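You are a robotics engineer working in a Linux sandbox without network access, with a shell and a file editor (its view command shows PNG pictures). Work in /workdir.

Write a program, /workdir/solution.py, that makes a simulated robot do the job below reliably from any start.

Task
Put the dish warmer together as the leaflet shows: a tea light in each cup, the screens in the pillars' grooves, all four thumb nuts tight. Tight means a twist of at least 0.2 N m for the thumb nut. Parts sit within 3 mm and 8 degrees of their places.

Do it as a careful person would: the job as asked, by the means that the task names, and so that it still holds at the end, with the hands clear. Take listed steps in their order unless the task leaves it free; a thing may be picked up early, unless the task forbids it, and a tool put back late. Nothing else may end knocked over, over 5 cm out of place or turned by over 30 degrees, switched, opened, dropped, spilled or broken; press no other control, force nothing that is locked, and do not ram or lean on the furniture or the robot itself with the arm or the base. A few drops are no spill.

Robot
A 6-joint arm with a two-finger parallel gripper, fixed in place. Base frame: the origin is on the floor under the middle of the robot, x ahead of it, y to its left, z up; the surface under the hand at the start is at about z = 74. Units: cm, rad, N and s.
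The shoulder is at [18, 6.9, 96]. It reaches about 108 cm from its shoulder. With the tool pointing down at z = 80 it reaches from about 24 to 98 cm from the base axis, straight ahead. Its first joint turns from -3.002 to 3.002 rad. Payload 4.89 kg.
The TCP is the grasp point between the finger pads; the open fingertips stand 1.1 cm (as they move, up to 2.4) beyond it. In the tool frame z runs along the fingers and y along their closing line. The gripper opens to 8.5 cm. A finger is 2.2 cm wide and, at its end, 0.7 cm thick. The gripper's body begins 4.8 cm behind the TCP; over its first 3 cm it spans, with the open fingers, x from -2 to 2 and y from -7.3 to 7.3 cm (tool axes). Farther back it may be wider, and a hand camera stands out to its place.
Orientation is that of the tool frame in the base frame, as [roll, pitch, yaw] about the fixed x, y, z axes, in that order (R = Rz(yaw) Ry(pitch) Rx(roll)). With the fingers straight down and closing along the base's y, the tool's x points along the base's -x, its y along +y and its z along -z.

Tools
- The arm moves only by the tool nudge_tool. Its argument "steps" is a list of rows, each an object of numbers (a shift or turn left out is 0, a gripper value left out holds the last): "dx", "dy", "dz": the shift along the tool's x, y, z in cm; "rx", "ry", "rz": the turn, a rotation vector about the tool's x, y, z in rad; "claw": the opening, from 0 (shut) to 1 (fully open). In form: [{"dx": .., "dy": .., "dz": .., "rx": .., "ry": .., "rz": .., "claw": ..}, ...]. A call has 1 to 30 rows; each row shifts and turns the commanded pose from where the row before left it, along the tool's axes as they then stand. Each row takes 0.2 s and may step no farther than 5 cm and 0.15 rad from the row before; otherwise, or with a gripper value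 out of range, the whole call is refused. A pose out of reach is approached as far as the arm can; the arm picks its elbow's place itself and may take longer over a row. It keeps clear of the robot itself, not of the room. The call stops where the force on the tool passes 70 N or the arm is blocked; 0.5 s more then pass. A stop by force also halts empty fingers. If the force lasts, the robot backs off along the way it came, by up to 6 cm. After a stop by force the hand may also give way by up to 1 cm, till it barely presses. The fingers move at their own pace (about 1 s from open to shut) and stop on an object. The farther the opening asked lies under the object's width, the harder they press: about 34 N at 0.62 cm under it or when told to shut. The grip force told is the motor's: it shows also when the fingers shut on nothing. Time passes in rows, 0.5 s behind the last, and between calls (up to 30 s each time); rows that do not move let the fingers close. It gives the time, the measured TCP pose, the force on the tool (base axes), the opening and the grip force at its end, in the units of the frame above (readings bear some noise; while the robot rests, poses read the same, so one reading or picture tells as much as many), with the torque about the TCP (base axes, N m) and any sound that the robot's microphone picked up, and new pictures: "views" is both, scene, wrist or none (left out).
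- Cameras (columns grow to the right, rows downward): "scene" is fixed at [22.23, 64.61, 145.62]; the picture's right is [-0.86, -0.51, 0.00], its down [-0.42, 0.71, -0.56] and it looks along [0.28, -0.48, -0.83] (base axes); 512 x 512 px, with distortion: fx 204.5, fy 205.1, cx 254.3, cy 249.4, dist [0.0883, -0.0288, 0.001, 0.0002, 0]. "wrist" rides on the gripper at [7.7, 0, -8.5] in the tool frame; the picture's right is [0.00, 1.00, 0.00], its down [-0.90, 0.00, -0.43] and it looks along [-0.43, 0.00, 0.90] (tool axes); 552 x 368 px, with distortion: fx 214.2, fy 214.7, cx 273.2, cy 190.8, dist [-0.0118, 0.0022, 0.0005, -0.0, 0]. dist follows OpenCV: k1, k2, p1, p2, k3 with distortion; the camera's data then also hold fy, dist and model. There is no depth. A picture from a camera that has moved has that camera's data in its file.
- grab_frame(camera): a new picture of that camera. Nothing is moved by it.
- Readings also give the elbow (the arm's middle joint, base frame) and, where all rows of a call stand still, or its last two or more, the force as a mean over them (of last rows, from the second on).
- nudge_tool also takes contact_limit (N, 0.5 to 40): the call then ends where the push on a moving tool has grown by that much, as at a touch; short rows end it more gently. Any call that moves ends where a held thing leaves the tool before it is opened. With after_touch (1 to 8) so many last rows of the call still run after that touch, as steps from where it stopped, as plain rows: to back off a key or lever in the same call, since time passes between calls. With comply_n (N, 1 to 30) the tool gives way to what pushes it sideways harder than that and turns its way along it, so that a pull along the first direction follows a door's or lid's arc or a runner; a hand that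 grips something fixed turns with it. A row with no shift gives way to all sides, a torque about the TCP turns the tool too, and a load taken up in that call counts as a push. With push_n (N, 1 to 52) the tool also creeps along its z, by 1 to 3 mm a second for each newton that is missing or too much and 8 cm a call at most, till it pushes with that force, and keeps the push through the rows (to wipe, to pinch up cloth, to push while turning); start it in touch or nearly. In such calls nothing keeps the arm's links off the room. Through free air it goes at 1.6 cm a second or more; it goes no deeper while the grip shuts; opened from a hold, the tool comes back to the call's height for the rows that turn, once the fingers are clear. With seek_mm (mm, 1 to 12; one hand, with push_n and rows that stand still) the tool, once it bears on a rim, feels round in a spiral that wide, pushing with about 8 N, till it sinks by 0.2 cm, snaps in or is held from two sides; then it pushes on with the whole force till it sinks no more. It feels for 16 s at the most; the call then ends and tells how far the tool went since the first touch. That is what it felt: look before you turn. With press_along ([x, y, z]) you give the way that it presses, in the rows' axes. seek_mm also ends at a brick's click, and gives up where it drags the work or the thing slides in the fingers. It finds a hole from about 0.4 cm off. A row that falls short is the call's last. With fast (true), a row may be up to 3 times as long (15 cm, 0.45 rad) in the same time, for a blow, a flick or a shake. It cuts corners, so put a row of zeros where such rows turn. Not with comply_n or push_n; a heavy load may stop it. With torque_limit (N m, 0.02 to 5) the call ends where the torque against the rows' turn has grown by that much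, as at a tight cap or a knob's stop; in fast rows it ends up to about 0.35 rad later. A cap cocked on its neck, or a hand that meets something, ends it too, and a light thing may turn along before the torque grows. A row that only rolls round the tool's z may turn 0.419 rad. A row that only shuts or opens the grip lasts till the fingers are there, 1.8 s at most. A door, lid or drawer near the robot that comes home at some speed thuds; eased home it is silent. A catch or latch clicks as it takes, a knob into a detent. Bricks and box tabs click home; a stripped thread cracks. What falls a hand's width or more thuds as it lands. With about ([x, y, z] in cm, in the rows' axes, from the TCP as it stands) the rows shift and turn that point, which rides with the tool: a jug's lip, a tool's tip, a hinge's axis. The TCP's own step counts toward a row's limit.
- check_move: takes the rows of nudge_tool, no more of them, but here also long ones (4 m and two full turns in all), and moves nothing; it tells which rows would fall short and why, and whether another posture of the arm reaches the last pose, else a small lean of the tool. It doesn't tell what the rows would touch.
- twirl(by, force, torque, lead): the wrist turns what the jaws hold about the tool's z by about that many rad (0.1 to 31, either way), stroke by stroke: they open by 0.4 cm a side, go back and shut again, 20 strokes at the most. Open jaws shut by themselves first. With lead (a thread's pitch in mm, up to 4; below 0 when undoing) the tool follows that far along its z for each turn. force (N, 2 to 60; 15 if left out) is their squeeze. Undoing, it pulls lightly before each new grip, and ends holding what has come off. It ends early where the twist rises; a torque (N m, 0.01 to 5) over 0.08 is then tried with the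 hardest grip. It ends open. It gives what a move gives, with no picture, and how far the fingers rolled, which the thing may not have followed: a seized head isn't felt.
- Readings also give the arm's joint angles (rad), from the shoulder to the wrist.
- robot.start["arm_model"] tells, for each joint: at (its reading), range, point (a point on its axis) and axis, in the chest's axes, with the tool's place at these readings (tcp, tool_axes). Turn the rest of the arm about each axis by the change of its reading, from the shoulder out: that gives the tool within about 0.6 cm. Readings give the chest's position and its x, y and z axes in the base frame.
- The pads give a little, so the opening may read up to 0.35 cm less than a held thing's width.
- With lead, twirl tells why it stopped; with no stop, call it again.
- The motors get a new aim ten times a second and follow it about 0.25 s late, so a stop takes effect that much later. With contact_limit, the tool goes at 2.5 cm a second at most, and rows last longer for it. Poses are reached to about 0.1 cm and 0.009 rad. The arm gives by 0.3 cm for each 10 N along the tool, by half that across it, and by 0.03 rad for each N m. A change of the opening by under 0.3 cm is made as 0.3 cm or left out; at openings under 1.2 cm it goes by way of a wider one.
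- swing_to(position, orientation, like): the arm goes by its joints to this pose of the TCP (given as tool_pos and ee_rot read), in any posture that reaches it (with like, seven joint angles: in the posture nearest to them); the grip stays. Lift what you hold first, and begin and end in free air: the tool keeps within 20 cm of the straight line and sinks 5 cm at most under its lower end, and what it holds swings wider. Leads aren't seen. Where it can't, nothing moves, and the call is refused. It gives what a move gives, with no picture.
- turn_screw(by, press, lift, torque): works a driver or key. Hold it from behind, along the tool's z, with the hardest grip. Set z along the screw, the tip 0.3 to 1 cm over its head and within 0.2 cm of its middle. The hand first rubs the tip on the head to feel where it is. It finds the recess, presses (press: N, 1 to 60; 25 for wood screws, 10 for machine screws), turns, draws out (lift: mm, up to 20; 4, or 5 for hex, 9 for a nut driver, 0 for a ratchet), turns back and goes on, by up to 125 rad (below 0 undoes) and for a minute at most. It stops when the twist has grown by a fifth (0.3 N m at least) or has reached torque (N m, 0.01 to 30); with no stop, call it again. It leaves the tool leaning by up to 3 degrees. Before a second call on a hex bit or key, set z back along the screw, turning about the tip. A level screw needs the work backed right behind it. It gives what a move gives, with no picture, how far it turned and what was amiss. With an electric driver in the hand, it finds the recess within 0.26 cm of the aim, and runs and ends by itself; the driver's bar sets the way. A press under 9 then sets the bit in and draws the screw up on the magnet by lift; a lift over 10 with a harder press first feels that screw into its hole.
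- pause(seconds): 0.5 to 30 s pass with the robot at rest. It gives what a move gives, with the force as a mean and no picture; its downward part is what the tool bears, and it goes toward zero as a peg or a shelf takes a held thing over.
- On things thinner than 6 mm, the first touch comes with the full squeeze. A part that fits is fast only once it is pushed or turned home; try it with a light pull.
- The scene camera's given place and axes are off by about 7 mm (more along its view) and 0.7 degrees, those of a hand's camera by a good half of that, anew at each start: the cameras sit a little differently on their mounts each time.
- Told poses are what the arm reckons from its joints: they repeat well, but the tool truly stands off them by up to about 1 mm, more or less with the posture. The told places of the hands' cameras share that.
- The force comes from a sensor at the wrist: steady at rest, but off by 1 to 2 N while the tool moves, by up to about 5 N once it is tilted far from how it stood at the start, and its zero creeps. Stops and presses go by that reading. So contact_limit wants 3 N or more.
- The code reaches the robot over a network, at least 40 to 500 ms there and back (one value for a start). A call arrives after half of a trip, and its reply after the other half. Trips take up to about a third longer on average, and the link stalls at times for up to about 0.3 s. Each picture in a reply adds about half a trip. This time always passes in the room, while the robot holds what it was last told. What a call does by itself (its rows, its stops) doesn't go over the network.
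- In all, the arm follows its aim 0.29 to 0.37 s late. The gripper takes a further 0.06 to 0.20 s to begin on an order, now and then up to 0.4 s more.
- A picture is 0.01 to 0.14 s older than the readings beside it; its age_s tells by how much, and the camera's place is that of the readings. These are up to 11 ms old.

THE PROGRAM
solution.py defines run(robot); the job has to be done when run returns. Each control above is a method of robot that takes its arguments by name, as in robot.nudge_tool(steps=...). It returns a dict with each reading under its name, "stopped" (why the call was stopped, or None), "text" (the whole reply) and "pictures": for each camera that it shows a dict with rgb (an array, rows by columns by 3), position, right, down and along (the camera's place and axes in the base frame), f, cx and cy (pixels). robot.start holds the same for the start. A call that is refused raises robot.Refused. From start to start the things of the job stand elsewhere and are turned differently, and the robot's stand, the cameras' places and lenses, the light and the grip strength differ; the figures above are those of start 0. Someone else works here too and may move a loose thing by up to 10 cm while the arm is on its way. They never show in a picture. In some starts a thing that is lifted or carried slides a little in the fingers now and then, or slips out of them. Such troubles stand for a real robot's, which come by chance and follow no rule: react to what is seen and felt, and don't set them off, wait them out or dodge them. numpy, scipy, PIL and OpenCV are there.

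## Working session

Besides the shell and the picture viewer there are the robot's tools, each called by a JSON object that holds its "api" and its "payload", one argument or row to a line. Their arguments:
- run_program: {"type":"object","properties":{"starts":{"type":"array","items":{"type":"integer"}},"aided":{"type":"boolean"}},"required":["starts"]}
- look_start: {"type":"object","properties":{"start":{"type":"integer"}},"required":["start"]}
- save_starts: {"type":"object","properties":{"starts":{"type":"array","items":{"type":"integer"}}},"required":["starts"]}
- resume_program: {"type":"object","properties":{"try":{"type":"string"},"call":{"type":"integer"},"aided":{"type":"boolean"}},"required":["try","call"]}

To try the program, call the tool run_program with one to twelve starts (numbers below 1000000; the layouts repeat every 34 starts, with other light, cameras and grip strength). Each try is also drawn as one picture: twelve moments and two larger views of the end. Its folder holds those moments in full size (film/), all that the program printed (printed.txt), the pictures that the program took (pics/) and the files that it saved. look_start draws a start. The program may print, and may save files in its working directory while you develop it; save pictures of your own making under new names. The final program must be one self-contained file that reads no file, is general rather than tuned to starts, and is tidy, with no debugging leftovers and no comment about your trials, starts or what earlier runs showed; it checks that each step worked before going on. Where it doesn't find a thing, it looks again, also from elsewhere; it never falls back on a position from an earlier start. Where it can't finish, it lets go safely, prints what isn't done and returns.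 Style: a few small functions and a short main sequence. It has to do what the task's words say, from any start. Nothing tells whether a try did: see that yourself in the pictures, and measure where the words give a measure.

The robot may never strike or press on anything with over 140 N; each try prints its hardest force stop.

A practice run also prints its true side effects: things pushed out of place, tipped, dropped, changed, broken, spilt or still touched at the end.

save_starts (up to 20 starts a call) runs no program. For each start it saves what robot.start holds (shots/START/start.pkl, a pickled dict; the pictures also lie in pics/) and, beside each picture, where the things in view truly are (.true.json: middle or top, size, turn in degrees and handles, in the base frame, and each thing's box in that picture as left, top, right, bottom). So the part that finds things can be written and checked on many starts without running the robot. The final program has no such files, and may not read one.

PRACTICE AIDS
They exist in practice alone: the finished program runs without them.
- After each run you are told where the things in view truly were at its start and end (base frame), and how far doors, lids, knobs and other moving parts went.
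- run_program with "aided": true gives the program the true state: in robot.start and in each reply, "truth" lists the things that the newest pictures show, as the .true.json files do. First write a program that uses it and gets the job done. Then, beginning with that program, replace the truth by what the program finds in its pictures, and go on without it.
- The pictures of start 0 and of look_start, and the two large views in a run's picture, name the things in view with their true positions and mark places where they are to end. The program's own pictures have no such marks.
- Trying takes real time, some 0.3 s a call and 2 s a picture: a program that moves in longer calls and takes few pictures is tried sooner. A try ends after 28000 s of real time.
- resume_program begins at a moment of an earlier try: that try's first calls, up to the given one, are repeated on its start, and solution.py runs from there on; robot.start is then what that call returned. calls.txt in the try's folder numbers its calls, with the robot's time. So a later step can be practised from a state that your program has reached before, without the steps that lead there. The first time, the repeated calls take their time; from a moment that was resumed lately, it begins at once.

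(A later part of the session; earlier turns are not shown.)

```bash
cd /workdir && cat dev/src/f_*.py
```

```text
# ---------------------------------------------------------------- the table and what is on it

GROUND = np.dstack([*np.meshgrid(np.arange(150.0), np.arange(-125.0, 125)), np.full((250, 150), TABLE)])
CARRY_HEIGHT = 11.0


def at_ground(chart, points):
    return sample(chart.astype(np.float32), np.atleast_2d(points)[:, :2] - GROUND[0, 0, :2])


def slant(camera, points):
    ray = points - camera[:3, 3]
    return np.linalg.norm(ray[..., :2], axis=-1) / -ray[..., 2]


class Bench:
    """The arm, the things that it has seen, and charts of where it has seen bare table and paper.
    Mirages are sightings of fallen parts that came to nothing."""

    def __init__(self, robot):
        self.robot, self.arm, self.mount, self.calibrated = robot, Arm(robot), np.eye(4), False
        self.things, self.held, self.grip = [], None, None
        self.strayed, self.mirages, self.troubles = set(), [], 0
        self.seen, self.bare, self.white = np.zeros((3, *GROUND.shape[:2]), np.float32)

    def of(self, kind):
        return [thing for thing in self.things if thing.kind is kind]

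    @property
    def base(self):
        return self.of(BASE)[0]

    def seated(self, kind):
        return [thing for thing in self.base.riders if thing.kind is kind]

    def loose(self, kind):
        return [thing for thing in self.of(kind) if thing.seat is None]

    def missing(self, kind):
        return len(self.of(kind)) < kind.count

    def forget(self, thing):
        """Gives a part up as gone; from now on, parts of its kind may lie any way up."""
        self.things.remove(thing)
        self.strayed.add(thing.kind)
        self.mirages += [thing] * (thing.fallen and not thing.held)

    def release(self):
        """Notes that the hand has left its part where it is."""
        if self.held:
            self.held.pose, self.held.held, self.held = self.arm.tool @ self.grip, False, None

    def others(self, *left_out):
        riders = [rider for thing in left_out if thing for rider in thing.riders]
        return [thing for thing in self.things if thing not in left_out and thing not in riders]

    def cloud(self, *left_out):
        points = [thing.points for thing in self.others(self.held, *left_out)]
        return np.vstack(points + [np.zeros((1, 3))])

    def boxes(self, opening):
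        """The boxes of the hand and of what it holds."""
        if not self.held:
            return hand_boxes(opening)
        load = carry(self.grip, self.held.kind.points)
        return np.vstack([hand_boxes(opening), [(load.min(0), load.max(0))]])

    def table(self, with_robot=True):
        """For each cell, how far it lies inside the table as far as seen, or the room round the robot."""
        cells = np.argwhere(cv2.erode(np.uint8(self.bare > 0.7), np.ones((5, 5))))[:, ::-1]
        room = circle(25, *(SHOULDER - GROUND[0, 0])[:2]) if with_robot or not len(cells) else []
        hull = cv2.fillConvexPoly(np.zeros(self.bare.shape, np.uint8), cv2.convexHull(np.int32([*cells, *room])), 1)
        return cv2.distanceTransform(hull, cv2.DIST_L2, 5)

    def view(self):
        pictures = self.arm.reply.get("pictures") or self.robot.grab_frame(camera="wrist")["pictures"]
        if self.held:
            self.held.pose = self.arm.tool @ self.grip
        return View(pictures["wrist"], self.arm.tool, self.arm.opening, self.mount)

    def routes(self, goal, boxes):
        """Ways to goal, the plainest first: straight, or up, across and down. The later ones begin
        by drawing back along the fingers, and cross with the hand upright."""
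        def aloft(tool, height, radius, leaning):
            yaw, lean = yaw_and_lean(tool)
            tool = hand_pose(tool[:3, 3], yaw, leaning * lean)
            inward = max(0, math.dist(tool[:2, 3], SHOULDER[:2]) - radius) * heading(azimuth(tool[:3, 3]))
            return shifted(tool, max(0, TABLE + height - lowest(tool, boxes)) * UP - inward)
        if apart(self.arm.aim, goal) < 10 and clearance(self.arm.aim, boxes, self.cloud()) > 0.5:
            yield [goal]
        for (back, leaning), height, radius in itertools.product(
                ((0, 1), (5, 1), (0, 0)), (CARRY_HEIGHT, 16, 22, 29), (120, 86, 80, 68)):
            start = self.arm.aim @ pose((0, 0, -back))
            first, last = (aloft(tool, height, radius, leaning) for tool in (start, goal))
            way = straight_way(first, last)
            middle = way[len(way) // 2]
            middle[:2, 3] = (SHOULDER + 50 * heading(azimuth(middle[:3, 3])))[:2]
            for bend in ([], [middle]):
                yield [start] * bool(back) + [first, *bend, last, goal]

    def travel(self, goal, opening=None):
        """Takes the hand to goal by a clear way, and returns the picture from there."""
        now, then = self.boxes(self.arm.opening), self.boxes(opening or self.arm.opening)
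        cloud = self.cloud()
        wanted = 0.8 * min(2, clearance(self.arm.aim, now, cloud), clearance(goal, then, cloud))
        for route in self.routes(goal, np.vstack([now, then])):
            legs = [straight_way(a, b, 2)[1:] for a, b in zip([self.arm.aim] + route, route)]
            if all(clearance(tool, now if leg is legs[0] else then, cloud) >= max(wanted, 0)
                   for leg in legs for tool in leg):
                for i, tool in enumerate(route):
                    if tool is goal or not np.allclose(tool, self.arm.aim, atol=0.05) and not np.allclose(tool, goal):
                        self.arm.move(tool, opening if i or tool is goal else None, look=tool is goal)
                return self.view()
        raise Trouble("there is no clear way for the hand")


def chart(bench, view):
    pixels = view.project(GROUND)
    shown = sample(view.clear, pixels) * (slant(view.camera, GROUND) < 1.5)
    bench.seen += shown
    bench.bare += shown * sample(view.masks["table"], pixels)
    bench.white += shown * sample(view.masks["pale"], pixels)


def follow(bench, view, target=None):
    """Corrects the places of the loose parts that the picture shows well, and forgets those that are gone."""
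    for thing in bench.others(bench.held):
        kind, before, others = thing.kind, thing.pose, bench.others(thing)
        in_view = not thing.fallen and slant(view.camera, thing.middle) < 1.0
        if thing.seat is None and kind in KINDS[1:] and (thing is target or in_view) and not (thing.fallen and kind is SCREEN):
            if view.edges(thing, others)[2] > (0.2 if thing is target else 0.7):
                turns = np.linspace(-0.04, 0.04, 9 if kind is SCREEN else 3) if kind.period or abs(thing.up[2]) < 0.5 else (0,)
                if settle(thing, view, 1.0 + kind.large, turns, others)[0] < thing.sure - 0.25:
                    thing.pose = before
                    if thing is target or not kind.large:
                        bench.forget(thing)


def plausible(bench, view, thing, likeness, taken):
    """Tells whether a guess is worth a closer check. One of a fallen part has to meet more.
    A screen that has left the rack may lie on anything."""
    if thing.fallen:
        taken = taken + bench.of(RACK)
        if (likeness < (0.62 if thing.kind.colour == "pale" else 0.42) or at_ground(bench.table(False), thing.middle) < 0.5
                or any(leaflet.gap(thing.middle) == 0 for leaflet in bench.of(LEAFLET))):
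            return False
    if thing.kind is SCREEN and bench.of(RACK):
        taken = [other for other in taken if other.kind is SCREEN]
        if not thing.fallen or view.hidden(thing.middle[None], taken)[0]:
            return False
    return slant(view.camera, thing.middle) < 1.2 and all(other.gap(thing.middle) > 0.8 for other in taken)


def sightings(bench, view, kind, centre, span, others):
    """Parts of this kind that the picture shows on the table round centre where none of the others is, the surest first."""
    strayed, found = kind in bench.strayed and [other.kind for other in others].count(kind) < kind.count, []
    for rest in RESTS[kind][:None if strayed else 1]:
        taken = [other for other in others if other.kind in KINDS]
        for guess, likeness in guesses(view, kind, rest, (*centre[:2], TABLE), span):
            thing = Thing(kind, guess)
            if plausible(bench, view, thing, likeness, taken):
                taken += [thing] * kind.large
                score, shown = settle(thing, view, 1.5 if kind.large else 1.0, rest.turns, others)
                lenient = strayed and not thing.fallen
                if ((score > thing.sure - 0.1 * lenient or kind.large and likeness > 0.68) and shown > 0.65
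                        and (kind is SCREEN and thing.fallen
                             or on_table(thing, view, others) > (0.1 if kind is SCREEN else 0.3 if lenient else 0.5))):
                    found.append(thing)
    return sorted(found, key=lambda thing: -evidence(thing, view, others))


def spots_on_base(bench, view, kind, centre, span):
    """Parts of this kind on the base round centre, by their colour alone, for they may lean; the likeliest first."""
    alike, eye = [other for other in bench.things if other.kind.colour == kind.colour], view.camera[:3, 3]
    options = [(likeness + 0.1 * (rest is RESTS[kind][0]), Thing(kind, guess), rest) for rest in RESTS[kind]
               for guess, likeness in guesses(view, kind, rest, centre, span)]
    for likeness, thing, rest in sorted(options, key=lambda option: -option[0]):
        behind = eye + (thing.middle - eye) * (eye[2] - TABLE) / (eye[2] - thing.middle[2])
        if (likeness > 0.55 and slant(view.camera, thing.middle) < 1.0 and bench.base.gap(thing.middle) < 0.8
                and not view.hidden(behind[None], alike)[0]):
            settle(thing, view, 0.4, rest.turns, bench.things)
            yield thing


def identify(bench, view, target):
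    """Sees from close by how a part lies that may have fallen."""
    others = bench.others(target)
    for thing in sightings(bench, view, target.kind, target.middle, 3, others)[:1]:
        if target.gap(thing.middle) < 3:
            agrees = thing.pose[:3, 2] @ target.pose[:3, 2] > -0.5
            target.pose = (thing if agrees else thing.turned_over()).pose
    if wrong_way_up(target, view, others):
        target.pose = target.turned_over().pose


def notice(bench, view, target=None):
    """Brings what is known of the table up to date with a picture."""
    if target and target.kind in bench.strayed and not target.kind.large:
        identify(bench, view, target)
    follow(bench, view, target)
    for kind in KINDS:
        if bench.missing(kind) or not kind.large:
            for thing in sightings(bench, view, kind, view.tool[:3, 3], 40 if bench.missing(kind) else 10, bench.things):
                if all(other.gap(thing.middle) > 0.5 for other in bench.of(kind) + bench.mirages * thing.fallen):
                    bench.things.append(thing)
    screens = bench.loose(SCREEN)
    if len(screens) == 2 and apart(screens[0].pose, screens[1].pose) < 6 and not (bench.calibrated and SCREEN in bench.strayed):
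        rack = upright(*(screens[0].middle + screens[1].middle)[:2] / 2, TABLE, yaw_of(screens[0].pose))
        bench.things = bench.others(*bench.of(RACK)) + [Thing(RACK, rack)]


def viewpoints(bench):
    """Poses high over the table, clear of its walls."""
    inside = bench.table()
    for radius, angle, lean in itertools.product((38, 50, 62, 74, 84), np.arange(-1.6, 1.7, 0.16), (-0.25, 0, 0.25)):
        tool = hand_pose((SHOULDER + radius * heading(angle)) * (1, 1, 0) + 104 * UP, angle, lean * heading(angle))
        if reachable(tool) and at_ground(inside, [tool[:3, 3], *posture(tool)[3]]).min() > 13:
            yield tool


def survey(bench, looks=25):
    """Looks down on the table, round the known parts first and ever more steeply.
    After each look it yields whether it has covered their surroundings."""
    view, cells = bench.view(), GROUND[::3, ::3]
    clear, on_hand = cv2.erode(view.clear, np.ones((25, 25))), inverse(view.tool) @ view.camera

    def slants(tool):
        steep = slant(tool @ on_hand, cells)
        return np.where((sample(clear, view.project(cells, tool @ on_hand)) > 0.5) & (steep < 1.0), steep, 3.0)

    best = slants(view.tool)
    for _ in range(looks):
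        chart(bench, view)
        notice(bench, view)
        gaps = [thing.gap(cells) for thing in bench.things if thing.kind in KINDS]
        wanted = np.exp(-(np.min(gaps, axis=0) / 22) ** 2) + 0.02 if gaps else 1
        wanted *= ((bench.table() > 0) | (bench.seen < 0.5))[::3, ::3]
        gains = [(np.sum(wanted * np.maximum(best - slants(tool), 0)), tool) for tool in viewpoints(bench)]
        if not gains:
            raise Trouble("the camera shows no table")
        gain, tool = max(gains, key=lambda option: option[0] / (150 + apart(option[1], view.tool)))
        yield np.sum(wanted * (best - slants(tool) > 1.5)) < 15
        view = bench.travel(tool, FULL_OPENING)
        best = np.minimum(best, slants(tool))


def find_leaflet(bench):
    """Finds the leaflet's stand by its lower margin, which has table before it and at both ends."""
    paper = (bench.white - bench.bare) / np.maximum(bench.seen, 1)
    offsets = np.dstack([*np.meshgrid(*[np.arange(-28.0, 29)] * 2), np.zeros((57, 57))])
    options = []
    for yaw in azimuth(bench.base.middle) + np.arange(-1.3, 1.3, 0.03):
        x, y = offsets @ heading(yaw), abs(offsets @ heading(yaw + math.pi / 2))
        margin, front, ends = (part / part.sum() for part in (
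            (abs(x - 2) < 2) & (y < 21), (abs(x + 2) < 2) & (y < 21), (abs(x - 1.5) < 1.5) & (abs(y - 24) < 3)))
        score = cv2.filter2D(paper, -1, margin - front - 0.5 * ends) * (bench.base.gap(GROUND) < 30)
        options.append((score.max(), upright(*GROUND.reshape(-1, 3)[score.argmax()], yaw)))
    score, place = max(options, key=lambda option: option[0])
    if score > 1:
        bench.things.append(Thing(LEAFLET, place))


def over(bench, place, yaw, height, lean=0.0, aside=0.0):
    """Yields the pose, if there is one, from which the camera faces a place on the table."""
    place = (*place[:2], TABLE + height) + (3 - 22 * lean) * heading(yaw) + aside * heading(yaw + math.pi / 2)
    tools = [hand_pose(place - back * heading(azimuth(place)), yaw, lean * heading(yaw)) for back in range(0, 25, 3)]
    boxes, cloud = bench.boxes(bench.arm.opening), bench.cloud()
    yield from itertools.islice((tool for tool in tools if clearance(tool, boxes, cloud) > 2), 1)


def look_below(bench):
    """Looks from higher up at the table under the hand."""
    for tool in over(bench, bench.arm.aim[:3, 3], yaw_and_lean(bench.arm.aim)[0], 20):
        notice(bench, bench.travel(tool, FULL_OPENING))


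def look_down_on(bench, thing):
    """Finds a part on the base anew from straight above, where its place does not depend on its height."""
    yaw = azimuth(thing.middle) + 1.5 * (bench.troubles % 3 - 1)
    for tool in over(bench, thing.middle + 4.7 * heading(yaw), yaw, thing.floor - TABLE + 15):
        view = bench.travel(tool, FULL_OPENING)
        spots = spots_on_base(bench, view, thing.kind, (*thing.middle[:2], thing.floor), 2)
        return next((spot for spot in spots if apart(spot.pose, thing.pose) < 4), None)


def calibrate(bench):
    """Finds how the camera truly sits on the hand, from views of the base from all sides."""
    base, ahead = bench.base, azimuth(bench.base.middle)
    spots = ((0, 29), (0, 22, 0, 9), (0, 22, 0, -9), (-1.3, 18), (-2.6, 22), (-2.6, 14), (0, 16, 0.3), (0, 14), (1.3, 18), (2.6, 22))
    views = [bench.travel(tool, FULL_OPENING) for turn, *rest in spots for tool in over(bench, base.middle, ahead + turn, *rest)]
    others = bench.others(base)
    for view in views[:1]:
        sweep(base, view, level_shifts(base, view, 2.5), (0, -0.04, 0.04), others)
    for reaches in ((10, 8, 6, 4, 3), (3, 2, 1.5, 1.5)):
        fit(base, views, base.pose, (1, 1, 0, 0, 0, 0.05), others, (0.5, 0.5, 0.5, 0.01, 0.01, 0.01), reaches)
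    if len(views) < 5 or np.mean([support(base, view, others)[0] for view in views]) < 0.55:
        raise Trouble("the views of the base do not agree")
    bench.mount, bench.calibrated, bench.strayed = inverse(views[0].told) @ views[0].camera, True, set()
    for view in views[:3]:
        notice(bench, view)


def get_bearings(bench):
    bench.things = []
    for covered in survey(bench):
        if covered and not any(map(bench.missing, KINDS)):
            break
    if not bench.of(BASE):
        raise Trouble("the base was not found")
    find_leaflet(bench)
    calibrate(bench)
```

```bash
cd /workdir && cat dev/src/g_*.py
```

```text
# ---------------------------------------------------------------- taking and putting down

ANY_LEAN = ALL_ROUND
OPEN_BY, RELEASE_BY = 1.7, 1.1


def pinch_pose(kind, pinch, lean):
    """The tool in the part's frame, leaning about its closing line."""
    x, y, tips, yaw, width, roll = (*pinch, 0)[:6]
    half = min(kind.middle[2], tips + 0.5)
    tip = (x, y, half + (tips - half) * math.cos(lean)) + math.sin(lean) * heading(yaw)
    return pose(turn=(roll, 0, 0)) @ hand_pose(tip, yaw, lean * heading(yaw)) @ pose((0, 0, -tip_depth(width)))


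def backed(tool):
    """The tool drawn back along itself, as far as the reach allows."""
    ways = [tool @ pose((0, 0, -back)) for back in (7, 5.5, 4)]
    return next((way for way in ways if reachable(way)), ways[-1])


def grips(bench, thing, goals, pinches, leans):
    """The ways to grip the thing so that the hand stays off the table here, and at one of the goals
    meets it only just before the thing does."""
    def level(tool):
        return tool[2, 2] < -0.5 and abs(tool[2, 1]) < 0.2
    floors = [carry(place, thing.kind.points)[:, 2].min() for place in (thing.pose, *goals)]
    for pinch, lean in itertools.product(pinches, leans):
        start, fingers = pinch_pose(thing.kind, pinch, lean), hand_boxes(pinch[4])
        if not (level(thing.pose @ start) and reachable(thing.pose @ start)):
            continue
        for goal, floor in zip(goals, floors[1:]):
            hold = start
            if level(goal @ hold):
                for place, limit in ((thing.pose, max(TABLE, floors[0] + min(0.18, pinch[2]))), (goal, floor - 0.25)):
                    lift = max(0, limit - lowest(place @ hold, fingers))
                    hold = inverse(place) @ raised(place @ hold, lift)
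                if math.dist(hold[:3, 3], start[:3, 3]) < (1.5 if thing.kind.large else 0.9):
                    yield thing.pose @ hold, goal @ hold, pinch[4]


def best_grip(bench, thing, goals, pinches, leans):
    """The tool's pose at the thing and at a goal, and the width there, with the most room
    for the hand and for the camera's sight. After each trouble it favours another side."""
    cloud, rooms = bench.cloud(thing), {}

    def room(tool, opening, above):
        key = (tool.round(2).tobytes(), opening)
        if key not in rooms:
            ways = raised(tool, above), raised(tool, 3), backed(tool)
            rooms[key] = min(clearance(way, hand_boxes(opening), cloud) for way in ways)
        return rooms[key]

    def effort(grip):
        here, there, width = grip
        return (sum(8 * math.acos(min(1, -tool[2, 2])) ** 2 + 0.1 * posture(tool)[1] ** 2 for tool in (here, there))
                + 0.15 * abs(posture(here)[1] - posture(bench.arm.tool)[1]) + width / 2
                + 0.3 * bench.troubles * math.cos(posture(here)[1] + 2.4 * bench.troubles)
                + 0.1 * math.dist(carry(there, (7.7, 0, 0))[:2], bench.base.middle[:2]))

    best, most = None, 0.1
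    for grip in sorted(grips(bench, thing, goals, pinches, leans), key=effort):
        free = min(room(grip[0], grip[2] + OPEN_BY, 0), room(grip[1], grip[2] + RELEASE_BY, 1.0),
                   0.3 + clearance(grip[0], SIGHT_LINE, cloud), 1.0)
        if free > most + 0.02:
            best, most = grip, free
        if most == 1.0:
            break
    return best


def shut_on(bench, thing, width):
    """Shuts the fingers, on a tea light's thin foil only gently."""
    bench.arm.fingers(width - 0.4 if thing.kind is TEA else 0, look=True)


def missed(bench, thing, how):
    """A part that the fingers miss may lie another way up. One missed again and again is sought anew."""
    bench.strayed.add(thing.kind)
    if bench.troubles > 1 and thing.kind is not BASE:
        bench.forget(thing)
    raise Trouble(how)


def take(bench, thing, goals, pinches, leans=(0,)):
    """Looks at the thing from close by and grips it. Returns the goal that this grip suits, or
    None where no grip suits any, or the closer look shows the thing to lie another way up."""
    arm, name, up = bench.arm, thing.kind.name, thing.up
    for looks in range(6):
        grip = best_grip(bench, thing, goals, pinches, leans)
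        if grip is None or thing.up @ up < 0.95:
            return None
        here, there, width = grip
        if looks and apart(backed(here), arm.tool) < 1.5 and np.linalg.norm(turn_of(here @ inverse(arm.tool))) < 0.15:
            break
        before = thing.pose
        notice(bench, bench.travel(backed(here), width + OPEN_BY), thing)
        if thing not in bench.things:
            raise Trouble(f"the {name} is not where it was seen")
        if looks > 1 and np.allclose(before, thing.pose, atol=0.2):
            here = thing.pose @ inverse(before) @ here
            break
    else:
        raise Trouble(f"the looks at the {name} do not agree")
    arm.move(backed(here), width + OPEN_BY)
    if arm.move(here, step=1.5, touch=6) and math.dist(arm.tool[:3, 3], here[:3, 3]) > 0.3:
        missed(bench, thing, f"the fingers met something over the {name}")
    shut_on(bench, thing, width)
    empty = arm.opening < 0.1 or arm.reply["grasp_force"] < 2
    if empty or abs(arm.opening - width) > (0.7 if thing.fallen and thing.kind.large else 0.35):
        missed(bench, thing, f"the fingers shut to {arm.opening:.1f} cm on the {name}")
    return there @ inverse(here) @ thing.pose if hold(bench, thing, here) else None


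def hold(bench, thing, aim):
    """Sees how the thing sits in the fingers that shut on it at aim. Lets go if it is the other way up."""
    bench.held, bench.grip, thing.held = thing, inverse(aim) @ thing.pose, True
    bench.grip[2, 3] += (inverse(bench.arm.tool) @ aim)[2, 3]
    view = bench.view()
    if thing.kind is SCREEN and bench.arm.opening < 1:
        check_screen(bench, view)
    elif thing.kind in bench.strayed and not thing.kind.large and wrong_way_up(thing, view):
        let_go(bench)
        thing.pose = thing.turned_over().pose
    else:
        doubt = (0.15, 0.08, 0.02, 0, 0, 0.01)
        fit_held(bench, view, doubt)
        if not thing.kind.large and support(thing, view)[0] < 0.55:
            sweep(thing, view, np.outer(np.arange(-0.7, 0.71, 0.05), view.tool[:3, 0]))
            fit_held(bench, view, doubt)
    if bench.base.gap(thing.middle) > 0:
        thing.home = thing.pose
    return thing.held


def fit_held(bench, view, doubt):
    frame = view.tool.copy()
    frame[:3, 3] = carry(view.tool, (0, 0, tip_depth(bench.arm.opening) - 0.7))
    fit(bench.held, [view], frame, doubt, bench.others(bench.held), reaches=(4, 2, 1.5))
    bench.grip = inverse(view.tool) @ bench.held.pose


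def check_held(bench, view):
    """Sees whether the part has slid down in the fingers, and where it is now."""
    thing, before = bench.held, bench.held.pose
    sweep(thing, view, np.outer(np.arange(0, 1.2, 0.1), -UP))
    doubt = (0.03, 0.04, 0.15, 0, 0.04 if thing.kind is PILLAR else 0.005, 0.01)
    if before[2, 3] - thing.pose[2, 3] < 0.15:
        thing.pose, doubt = before, (0.04, 0.04, 0.02, 0, 0.003, 0.004)
    fit_held(bench, view, doubt)
    if support(thing, view)[0] < 0.3:
        raise Trouble(f"the {thing.kind.name} does not show in the fingers")


def pushed_up(bench):
    """Sees how far the held part has been pushed up in the fingers."""
    view = bench.view()
    seen = Thing(bench.held.kind, bench.held.pose)
    sweep(seen, view, np.outer(np.arange(0, 0.9, 0.05), UP))
    return seen.floor - bench.held.floor


def check_screen(bench, view):
    """Sees how far along a level screen is held, by where it stops standing out from both sides:
    at the corner of its top and, seen from beyond its end, again at that of its foot."""
    screen, along = bench.held, np.arange(8.3, 12.5, 0.02)
    fit_held(bench, view, (0, 0.05, 0, 0, 0, 0.004))
    way = np.sign(screen.pose[:3, 0] @ view.tool[:3, 0])
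    lines = carry(screen.pose, [[(way * x, y, SCREEN.size[2]) for x in along] for y in (-0.3, 0, 0.3)])
    left, top, right = sample(view.light, view.project(lines)) ** 0.45
    ridge = np.minimum(np.linalg.norm(top - left, axis=1), np.linalg.norm(top - right, axis=1))
    before, after = (np.convolve(ridge, half, "valid") for half in np.repeat(np.eye(2)[::-1], 5, axis=1) / 5)
    ends, drops = along[4:-5] + 0.01, (before - after) / (before + after + 0.3)
    eye = carry(inverse(screen.pose), view.camera[:3, 3]) * (way, 1, 1)
    feet = ends + np.maximum(eye[0] - ends, 0) * SCREEN.size[2] / eye[2]
    end = ends[np.argmax(drops + 0.6 * np.interp(feet, ends, drops))]
    bench.grip = bench.grip @ pose((way * (end - SCREEN.size[0] / 2), 0, 0))
    screen.pose = view.tool @ bench.grip
    if support(screen, view)[0] < 0.3:
        raise Trouble("the screen does not show in the fingers")


def let_go(bench):
    bench.release()
    bench.arm.fingers(bench.arm.opening + RELEASE_BY)
    bench.arm.move(backed(bench.arm.aim), step=2, look=True)


def put_down(bench, goal):
    """Sets the held part down by touch, however it sits in the fingers."""
    tool, thing = goal @ inverse(bench.grip), bench.held
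    bench.travel(raised(tool, 6))
    for _ in range(3):
        bench.arm.move(raised(tool, -0.6), step=1, touch=8 if thing.kind is SCREEN else 4)
        if bench.arm.tool[2, 3] < tool[2, 3] + 0.5:
            break
    let_go(bench)
    thing.pose = goal


def free_places(bench, thing):
    """Places on bare table in easy reach; first those that are near, roomy and far from its edge."""
    bare = cv2.erode(cv2.morphologyEx(np.uint8(bench.bare > 0.7), cv2.MORPH_CLOSE, np.ones((7, 7))), np.ones((15, 15)))
    cells = GROUND[(bare > 0) & (bench.table() > 18) & (abs(np.linalg.norm(GROUND - SHOULDER, axis=2) - 65) < 18)]
    room = np.min([other.gap(cells) for other in bench.others(thing)], axis=0) - thing.kind.size.max() / 2
    inside = np.minimum(at_ground(bench.table(False), cells), 18)
    return cells[np.argsort(np.linalg.norm(cells - thing.middle, axis=1) - 8 * np.minimum(room, 20) - 3 * inside)]


def as_it_lies(thing):
    return shifted(thing.pose, -thing.middle * (1, 1, 0) - thing.floor * UP)


def put_back(bench):
    """Sets the held part down at its home or, if the hand has no room or reach for that, at a free place."""
    arm, thing, cloud = bench.arm, bench.held, bench.cloud()
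    arm.move(raised(arm.aim, max(0.5, TABLE + CARRY_HEIGHT - lowest(arm.aim, bench.boxes(arm.opening)))))
    places = [thing.home] + [upright(*place, yaw) @ as_it_lies(Thing(thing.kind, thing.home))
                             for place in free_places(bench, thing)[:1] for yaw in ALL_ROUND]
    put_down(bench, max(places, key=lambda place: all(
        clearance(raised(place @ inverse(bench.grip), z), hand_boxes(arm.opening), cloud) > 0 for z in (0, CARRY_HEIGHT))))


def shove(bench, thing):
    """Draws a part that cannot be gripped to where it has more room, with the shut fingers pressed
    on it. A leaning screen is drawn only lengthwise. Tells whether the fingers got on the part."""
    cloud, arm, inside = bench.cloud(thing), bench.arm, bench.table(False)
    ways = [6 * heading(yaw_of(thing.pose) + turn) for turn in ALL_ROUND
            if thing.kind is not SCREEN or abs(math.sin(turn)) * thing.up[2] < 0.3]
    ways = [way for way in ways if at_ground(inside, thing.middle + way) > 3]
    ways.sort(key=lambda way: 0.05 * abs(math.dist(thing.middle + way, SHOULDER) - 65)
              + sum((thing.gap(cloud - share * way) < room).sum() for share, room in ((0.3, 0.1), (0.6, 0.1), (1, 2))))
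    top = thing.middle + (thing.middle[2] - thing.floor) * (thing.kind is not SCREEN) * UP
    for way in ways[:6]:
        for lean, yaw in itertools.product((0 * way, 0.3 * heading(azimuth(top)), -0.05 * way, -0.09 * way), ALL_ROUND[::2]):
            tool = hand_pose(top, yaw, lean) @ pose((0, 0, -tip_depth(0)))
            if all(clearance(at, hand_boxes(0), cloud) > 0.3 for at in (backed(tool), tool, shifted(tool, way))):
                bench.travel(backed(tool), 0)
                met = arm.move(tool @ pose((0, 0, 1.4)), step=1, touch=4) or thing.kind is SCREEN
                if met:
                    arm.move(shifted(arm.aim, way), step=0.5, push=7)
                    thing.pose = shifted(thing.pose, way)
                arm.move(backed(arm.aim))
                return met
    return False


def make_room(bench, thing):
    """Looks closely at a small part that no grip suits, shoves it, and sees how it lies then."""
    for tool in over(bench, thing.middle, azimuth(thing.middle), 15):
        notice(bench, bench.travel(tool, FULL_OPENING), thing)
    if thing not in bench.things:
        return
    if not shove(bench, thing):
        return bench.forget(thing)
    bench.things.remove(thing)
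    bench.strayed.add(thing.kind)
    look_below(bench)


def fetch(bench, thing):
    """Sets a small part down at a free place: upright if one grip can do that, else on its edge,
    which is half way there, else as it lies but turned. A pillar is alike at both ends."""
    kind, up, place = thing.kind, thing.up, free_places(bench, thing)[0]
    standing = [np.eye(4)] + [Rest(kind, FLIPPED).pose] * (kind is PILLAR)
    on_edge = [Rest(kind, ON_EDGE).pose @ pose(turn=spin * UP) for spin in ALL_ROUND[:12] if up[2] < -0.5]
    for rests, yaws, handles in ((standing, ALL_ROUND[::3], ()), (on_edge, ALL_ROUND[::3], ()),
                                 ([as_it_lies(thing)], ALL_ROUND[5:13:2], kind.handles)):
        goals = [upright(*place, yaw) @ rest for yaw in yaws for rest in rests]
        goal = take(bench, thing, goals, [*kind.pinches, *handles], ANY_LEAN)
        if goal is not None:
            put_down(bench, goal)
            if kind is PILLAR and thing.up[2] < -0.5:
                thing.pose = thing.turned_over().pose
            return
        if thing.up @ up < 0.95:
            return
    make_room(bench, thing)


def lift_off(bench, thing):
    """Takes a small part off the base however it lies there, and sees how it comes to lie on the table."""
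    arm, kind, place = bench.arm, thing.kind, free_places(bench, thing)[0]
    goals = [upright(*place, yaw) @ as_it_lies(thing) for yaw in ALL_ROUND[::6]]
    grip = best_grip(bench, thing, goals, [*kind.pinches, *kind.handles], ANY_LEAN)
    if grip is None:
        raise Trouble(f"there is no room to grip the {kind.name} that lies on the base")
    here, there, width = grip
    bench.travel(backed(here), width + OPEN_BY)
    arm.move(here, step=1.5, touch=6)
    shut_on(bench, thing, width)
    if arm.opening < 1:
        raise Trouble(f"the fingers missed the {kind.name} that lies on the base")
    bench.things.append(thing)
    bench.held, bench.grip, thing.held = thing, inverse(arm.tool) @ thing.pose, True
    thing.home = there @ inverse(here) @ thing.pose
    put_down(bench, thing.home)
    bench.things.remove(thing)
    look_below(bench)


def first_legs(bench, thing, farthest, near_enough):
    """The first legs of clear ways over the table, straight or else with one bend, after which a
    large part is near_enough; the short ones first."""
    cloud, inside = bench.cloud(thing), bench.table(False)
    cloud = cloud[(cloud[:, 2] < TABLE + thing.kind.size[2]) & (thing.gap(cloud) < farthest + 3)]
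    wanted = min(2.0, 0.9 * thing.gap(cloud).min(initial=3))
    legs = [length * heading(azimuth(thing.middle) + math.pi + turn) for length in np.linspace(0, farthest, 14)[1:]
            for turn in sorted(np.linspace(-1.6, 1.6, 17), key=abs)]

    def clear(start, leg):
        return (at_ground(inside, thing.middle + start + leg) > 6
                and all(thing.gap(cloud - start - share * leg).min(initial=3) >= wanted for share in np.linspace(1, 0.1, 10)))

    def last_legs(start):
        return (leg for leg in legs if np.linalg.norm(start + leg) < farthest + 0.1
                and near_enough(shifted(thing.pose, start + leg)) and clear(start, leg))

    yield from last_legs(0)
    yield from (leg for leg in legs if clear(0, leg) and list(itertools.islice(last_legs(leg), 1)))


def drag(bench, thing, farthest, near_enough):
    """Draws a large part over the table toward a place where it is near_enough. The heavy base goes
    by its middle cup: that is pressed into its ring meanwhile, and the pull allows for the arm's give."""
    arm, pinches, leans = bench.arm, [*thing.kind.pinches, *thing.kind.handles], np.arange(-6, 7) * math.pi / 18
    for leg in itertools.islice(first_legs(bench, thing, farthest, near_enough), 12):
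        if take(bench, thing, [shifted(thing.pose, leg)], pinches, leans) is not None:
            if thing.kind is BASE:
                give = (1.1 + 0.5 * bench.troubles) * leg / np.linalg.norm(leg)
                arm.move(shifted(arm.aim, leg + give), step=0.3, push=12)
            else:
                arm.move(shifted(arm.aim, leg), step=1, touch=10)
            let_go(bench)
            thing.pose = upright(*thing.pose[:2, 3], TABLE, yaw_of(thing.pose))
            return
    raise Trouble(f"there is no clear way to draw the {thing.kind.name} nearer")


# ---------------------------------------------------------------- a fallen screen

SCOOP_OPENING = 3.0
SCREEN_LEANS = (0, 0.17, -0.17, 0.35, -0.35)


def face_shows(sheet, view, others):
    """The solid angle of what is in view of a screen's face, and that of the part of it that has its colour."""
    points = carry(sheet.pose, [(x, 0, z) for x in spread(-10.4, 10.4, 20) for z in spread(0, 4.6, 10)])
    pixels, rays = view.project(points), points - view.camera[:3, 3]
    angles = abs(rays @ sheet.pose[:3, 1]) / np.linalg.norm(rays, axis=1) ** 3 * sample(view.clear, pixels)
    angles *= ~view.hidden(points, others) & (points[:, 2] > TABLE - 0.3)
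    return angles.sum(), angles @ sample(view.masks[SHEET.colour], pixels)


def fit_fallen(place, views, others):
    """The screen near a place, at any height and slope, that explains most of the pictures, if any does."""
    options, screens = [], [other for other in others if other.kind is SCREEN]
    for view, roll, floor in itertools.product(views, np.arange(-2, 4) * math.pi / 6, (0.5, 2.5)):
        rest = Rest(SHEET, (roll, 0, 0), (0.3, 0.7), floor)
        sheets = (Thing(SHEET, guess) for guess, _ in guesses(view, SHEET, rest, (*place[:2], TABLE), 6))
        for sheet in itertools.islice((sheet for sheet in sheets if not view.hidden(sheet.middle[None], screens)[0]), 1):
            settle(sheet, view, 1.0, rest.turns, others)
            frame = upright(*sheet.middle, yaw_of(sheet.pose))
            fit(sheet, views, frame, (0.5, 0.5, 1, 0.3, 0.1, 0.05), others, reaches=(9, 6, 4, 3, 2, 1.5))
            shown, matched = np.sum([face_shows(sheet, view, others) for view in views], axis=0)
            edges = np.mean([support(sheet, view, others)[0] for view in views])
            top = sheet.middle + sheet.pose[:3, 2] * np.sign(sheet.up[2]) * SHEET.middle[2]
            new = all(np.linalg.norm(other.points - top, axis=1).min() > 0.6 for other in screens)
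            if new and edges > 0.52 and matched > 0.55 * shown > 0.02:
                options.append(((2 * matched - shown) * (edges - 0.45), Thing(SCREEN, sheet.pose)))
    return max(options, key=lambda option: option[0], default=(0, None))[1]


def find_fallen(bench, place, yaw):
    """Looks at a place from three sides, and notes and returns the screen that lies or stands there.
    Its pose is so chosen that its y and z point upward."""
    yaw = azimuth(place) + wrap(yaw - azimuth(place), math.pi)
    views = [bench.travel(tool, FULL_OPENING) for aside in (-8, 8, 0) for tool in over(bench, place, yaw, 17, 0, aside)]
    screen = fit_fallen(place, views, bench.things)
    if screen is None:
        return None
    screen = screen if screen.up[2] > 0 else screen.turned_over()
    screen.pose = raised(screen.pose, max(0, TABLE - screen.floor)) @ pose(turn=math.pi * (screen.up[1] < 0) * UP)
    if not screen.fallen:
        screen.pose = upright(*carry(screen.pose, SCREEN.size[2] * UP) - SCREEN.size[2] * UP, yaw_of(screen.pose))
    bench.things.append(screen)
    return screen


def search_screens(bench):
    """Measures fallen screens anew, and looks for missing ones at the rack and on the base."""
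    fallen = [screen for screen in bench.loose(SCREEN) if screen.fallen]
    bench.things = bench.others(*fallen)
    for place in (*fallen, *bench.of(RACK), bench.base):
        if bench.missing(SCREEN):
            find_fallen(bench, place.middle, yaw_of(place.pose))


def scoops(bench, screen, lying, goals):
    """The ways to slide one finger under the screen's upper edge and tip it up about the lower one.
    Each is the tool's pose under the edge, its pose for shutting, the screen's pose then, and a goal."""
    plate = [(x, y, PLATE_TOP) for x in spread(-13.5, 13.5, 36) for y in spread(-7.5, 7.5, 20)]
    cloud, boxes = np.vstack([bench.cloud(screen), carry(bench.base.pose, plate)]), hand_boxes(SCOOP_OPENING)

    def clear(*tools):
        return all(lowest(tool, boxes) > TABLE + 0.05 and clearance(tool, boxes, cloud) > 0.05 for tool in tools)

    sides = [side for side in (lying, Thing(SCREEN, lying).turned_over().pose) if side[2, 2] > -0.15]
    for (tips, gap), x, slope, lean, side, yaw in itertools.product(
            ((2.6, 0.5), (3.0, 0.5), (3.3, 0.35)), (2, 1.1, 2.8, 0.3, 3.6), (0.6, 0.8, 1.1, 1.35), SCREEN_LEANS, sides, LENGTHWISE):
        way, rise = np.sign(side[2, 1]), max(0, slope - math.asin(side[2, 2]))
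        grip = pinch_pose(SCREEN, (-x * math.cos(yaw), 0, tips, yaw, 0.3), lean)
        tipped = side @ pose(turn=(-way * rise, 0, 0))
        aside = way * tipped[:3, 1] * (SCOOP_OPENING / 2 - 0.15 - gap)
        under = shifted(tipped @ grip, (side - tipped)[:3, 2] * SCREEN.size[2] + aside)
        if rise < 0.75 and clear(under, backed(under), tipped @ grip, raised(tipped @ grip, 3)):
            for goal in goals:
                if all(clearance(raised(goal @ grip, z), hand_boxes(1.4), cloud) > 0.5 for z in (1, 9)):
                    yield under, tipped @ grip, tipped, goal


def scoop(bench, screen, under, shut, tipped):
    arm = bench.arm
    bench.travel(backed(under), SCOOP_OPENING)
    arm.move(under, step=1, touch=6)
    arm.move(shut, step=0.7)
    arm.fingers(0)
    arm.move(raised(arm.aim, 1.5), step=1, look=True)
    if not 0.1 < arm.opening < 0.7:
        raise Trouble("the fingers did not get the fallen screen by its faces")
    screen.pose = raised(tipped, 1.5)
    try:
        hold(bench, screen, arm.aim)
    finally:
        slots = [rack.pose @ slot @ pose(turn=yaw * UP) for rack in bench.of(RACK) for slot in SLOTS for yaw in LENGTHWISE]
        slots = [slot for slot in slots if reachable(slot @ inverse(bench.grip))
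                 and all(apart(slot, other.pose) > 2 for other in bench.of(SCREEN) if other is not screen)]
        screen.home = slots[0] if slots else upright(*free_places(bench, screen)[0], yaw_of(tipped))


def prop_up(bench, screen, goals):
    """Takes a fallen screen by its long edges and lets it slide off the tea lights, so that it comes
    to lean on them with its foot at the pillars. Tells whether there was room for that."""
    def sloping(frame, y, z, slope):
        return frame @ pose((0, y, z), (math.pi / 2 - slope, 0, 0))

    slope = math.asin(screen.up[2])
    width = SCREEN.size[2] * math.cos(slope) + SCREEN.size[1] * math.sin(slope)
    pinches = [(x, -SCREEN.size[2] / 2 * math.cos(slope), -0.45, yaw, width, slope - math.pi / 2)
               for x in (0, -5, 5, -9, 9, -10, 10) for yaw in LENGTHWISE]
    for frame in (bench.base.pose @ upright(0, 0, PLATE_TOP, yaw) for yaw in LENGTHWISE):
        free = all(carry(inverse(frame), other.middle)[1] < 0 for other in bench.seated(SCREEN))
        if free and any(scoops(bench, screen, sloping(frame, 4.4, 0.1, 0.74), goals)):
            if take(bench, screen, [sloping(frame, 4.0, 3.0, slope)], pinches, SCREEN_LEANS) is not None:
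                put_down(bench, sloping(frame, 4.0, 1.35, 0.5))
                return True
    return False


def take_fallen(bench, screen, goals):
    """Grips a fallen screen by its faces, if need be after propping it up for that. Returns the goal
    that the grip suits, or None where it is not there or there is no room at it."""
    for _ in range(3):
        bench.things.remove(screen)
        sighted, screen = screen, find_fallen(bench, screen.middle, yaw_of(screen.pose))
        if screen is None:
            return bench.mirages.append(sighted)
        if not screen.fallen:
            return take(bench, screen, goals, SCREEN.pinches, SCREEN_LEANS)
        if screen.up[2] > 0.2 or bench.troubles % 2:
            for *poses, goal in scoops(bench, screen, screen.pose, goals):
                scoop(bench, screen, *poses)
                return goal
        if not prop_up(bench, screen, goals):
            return None
```

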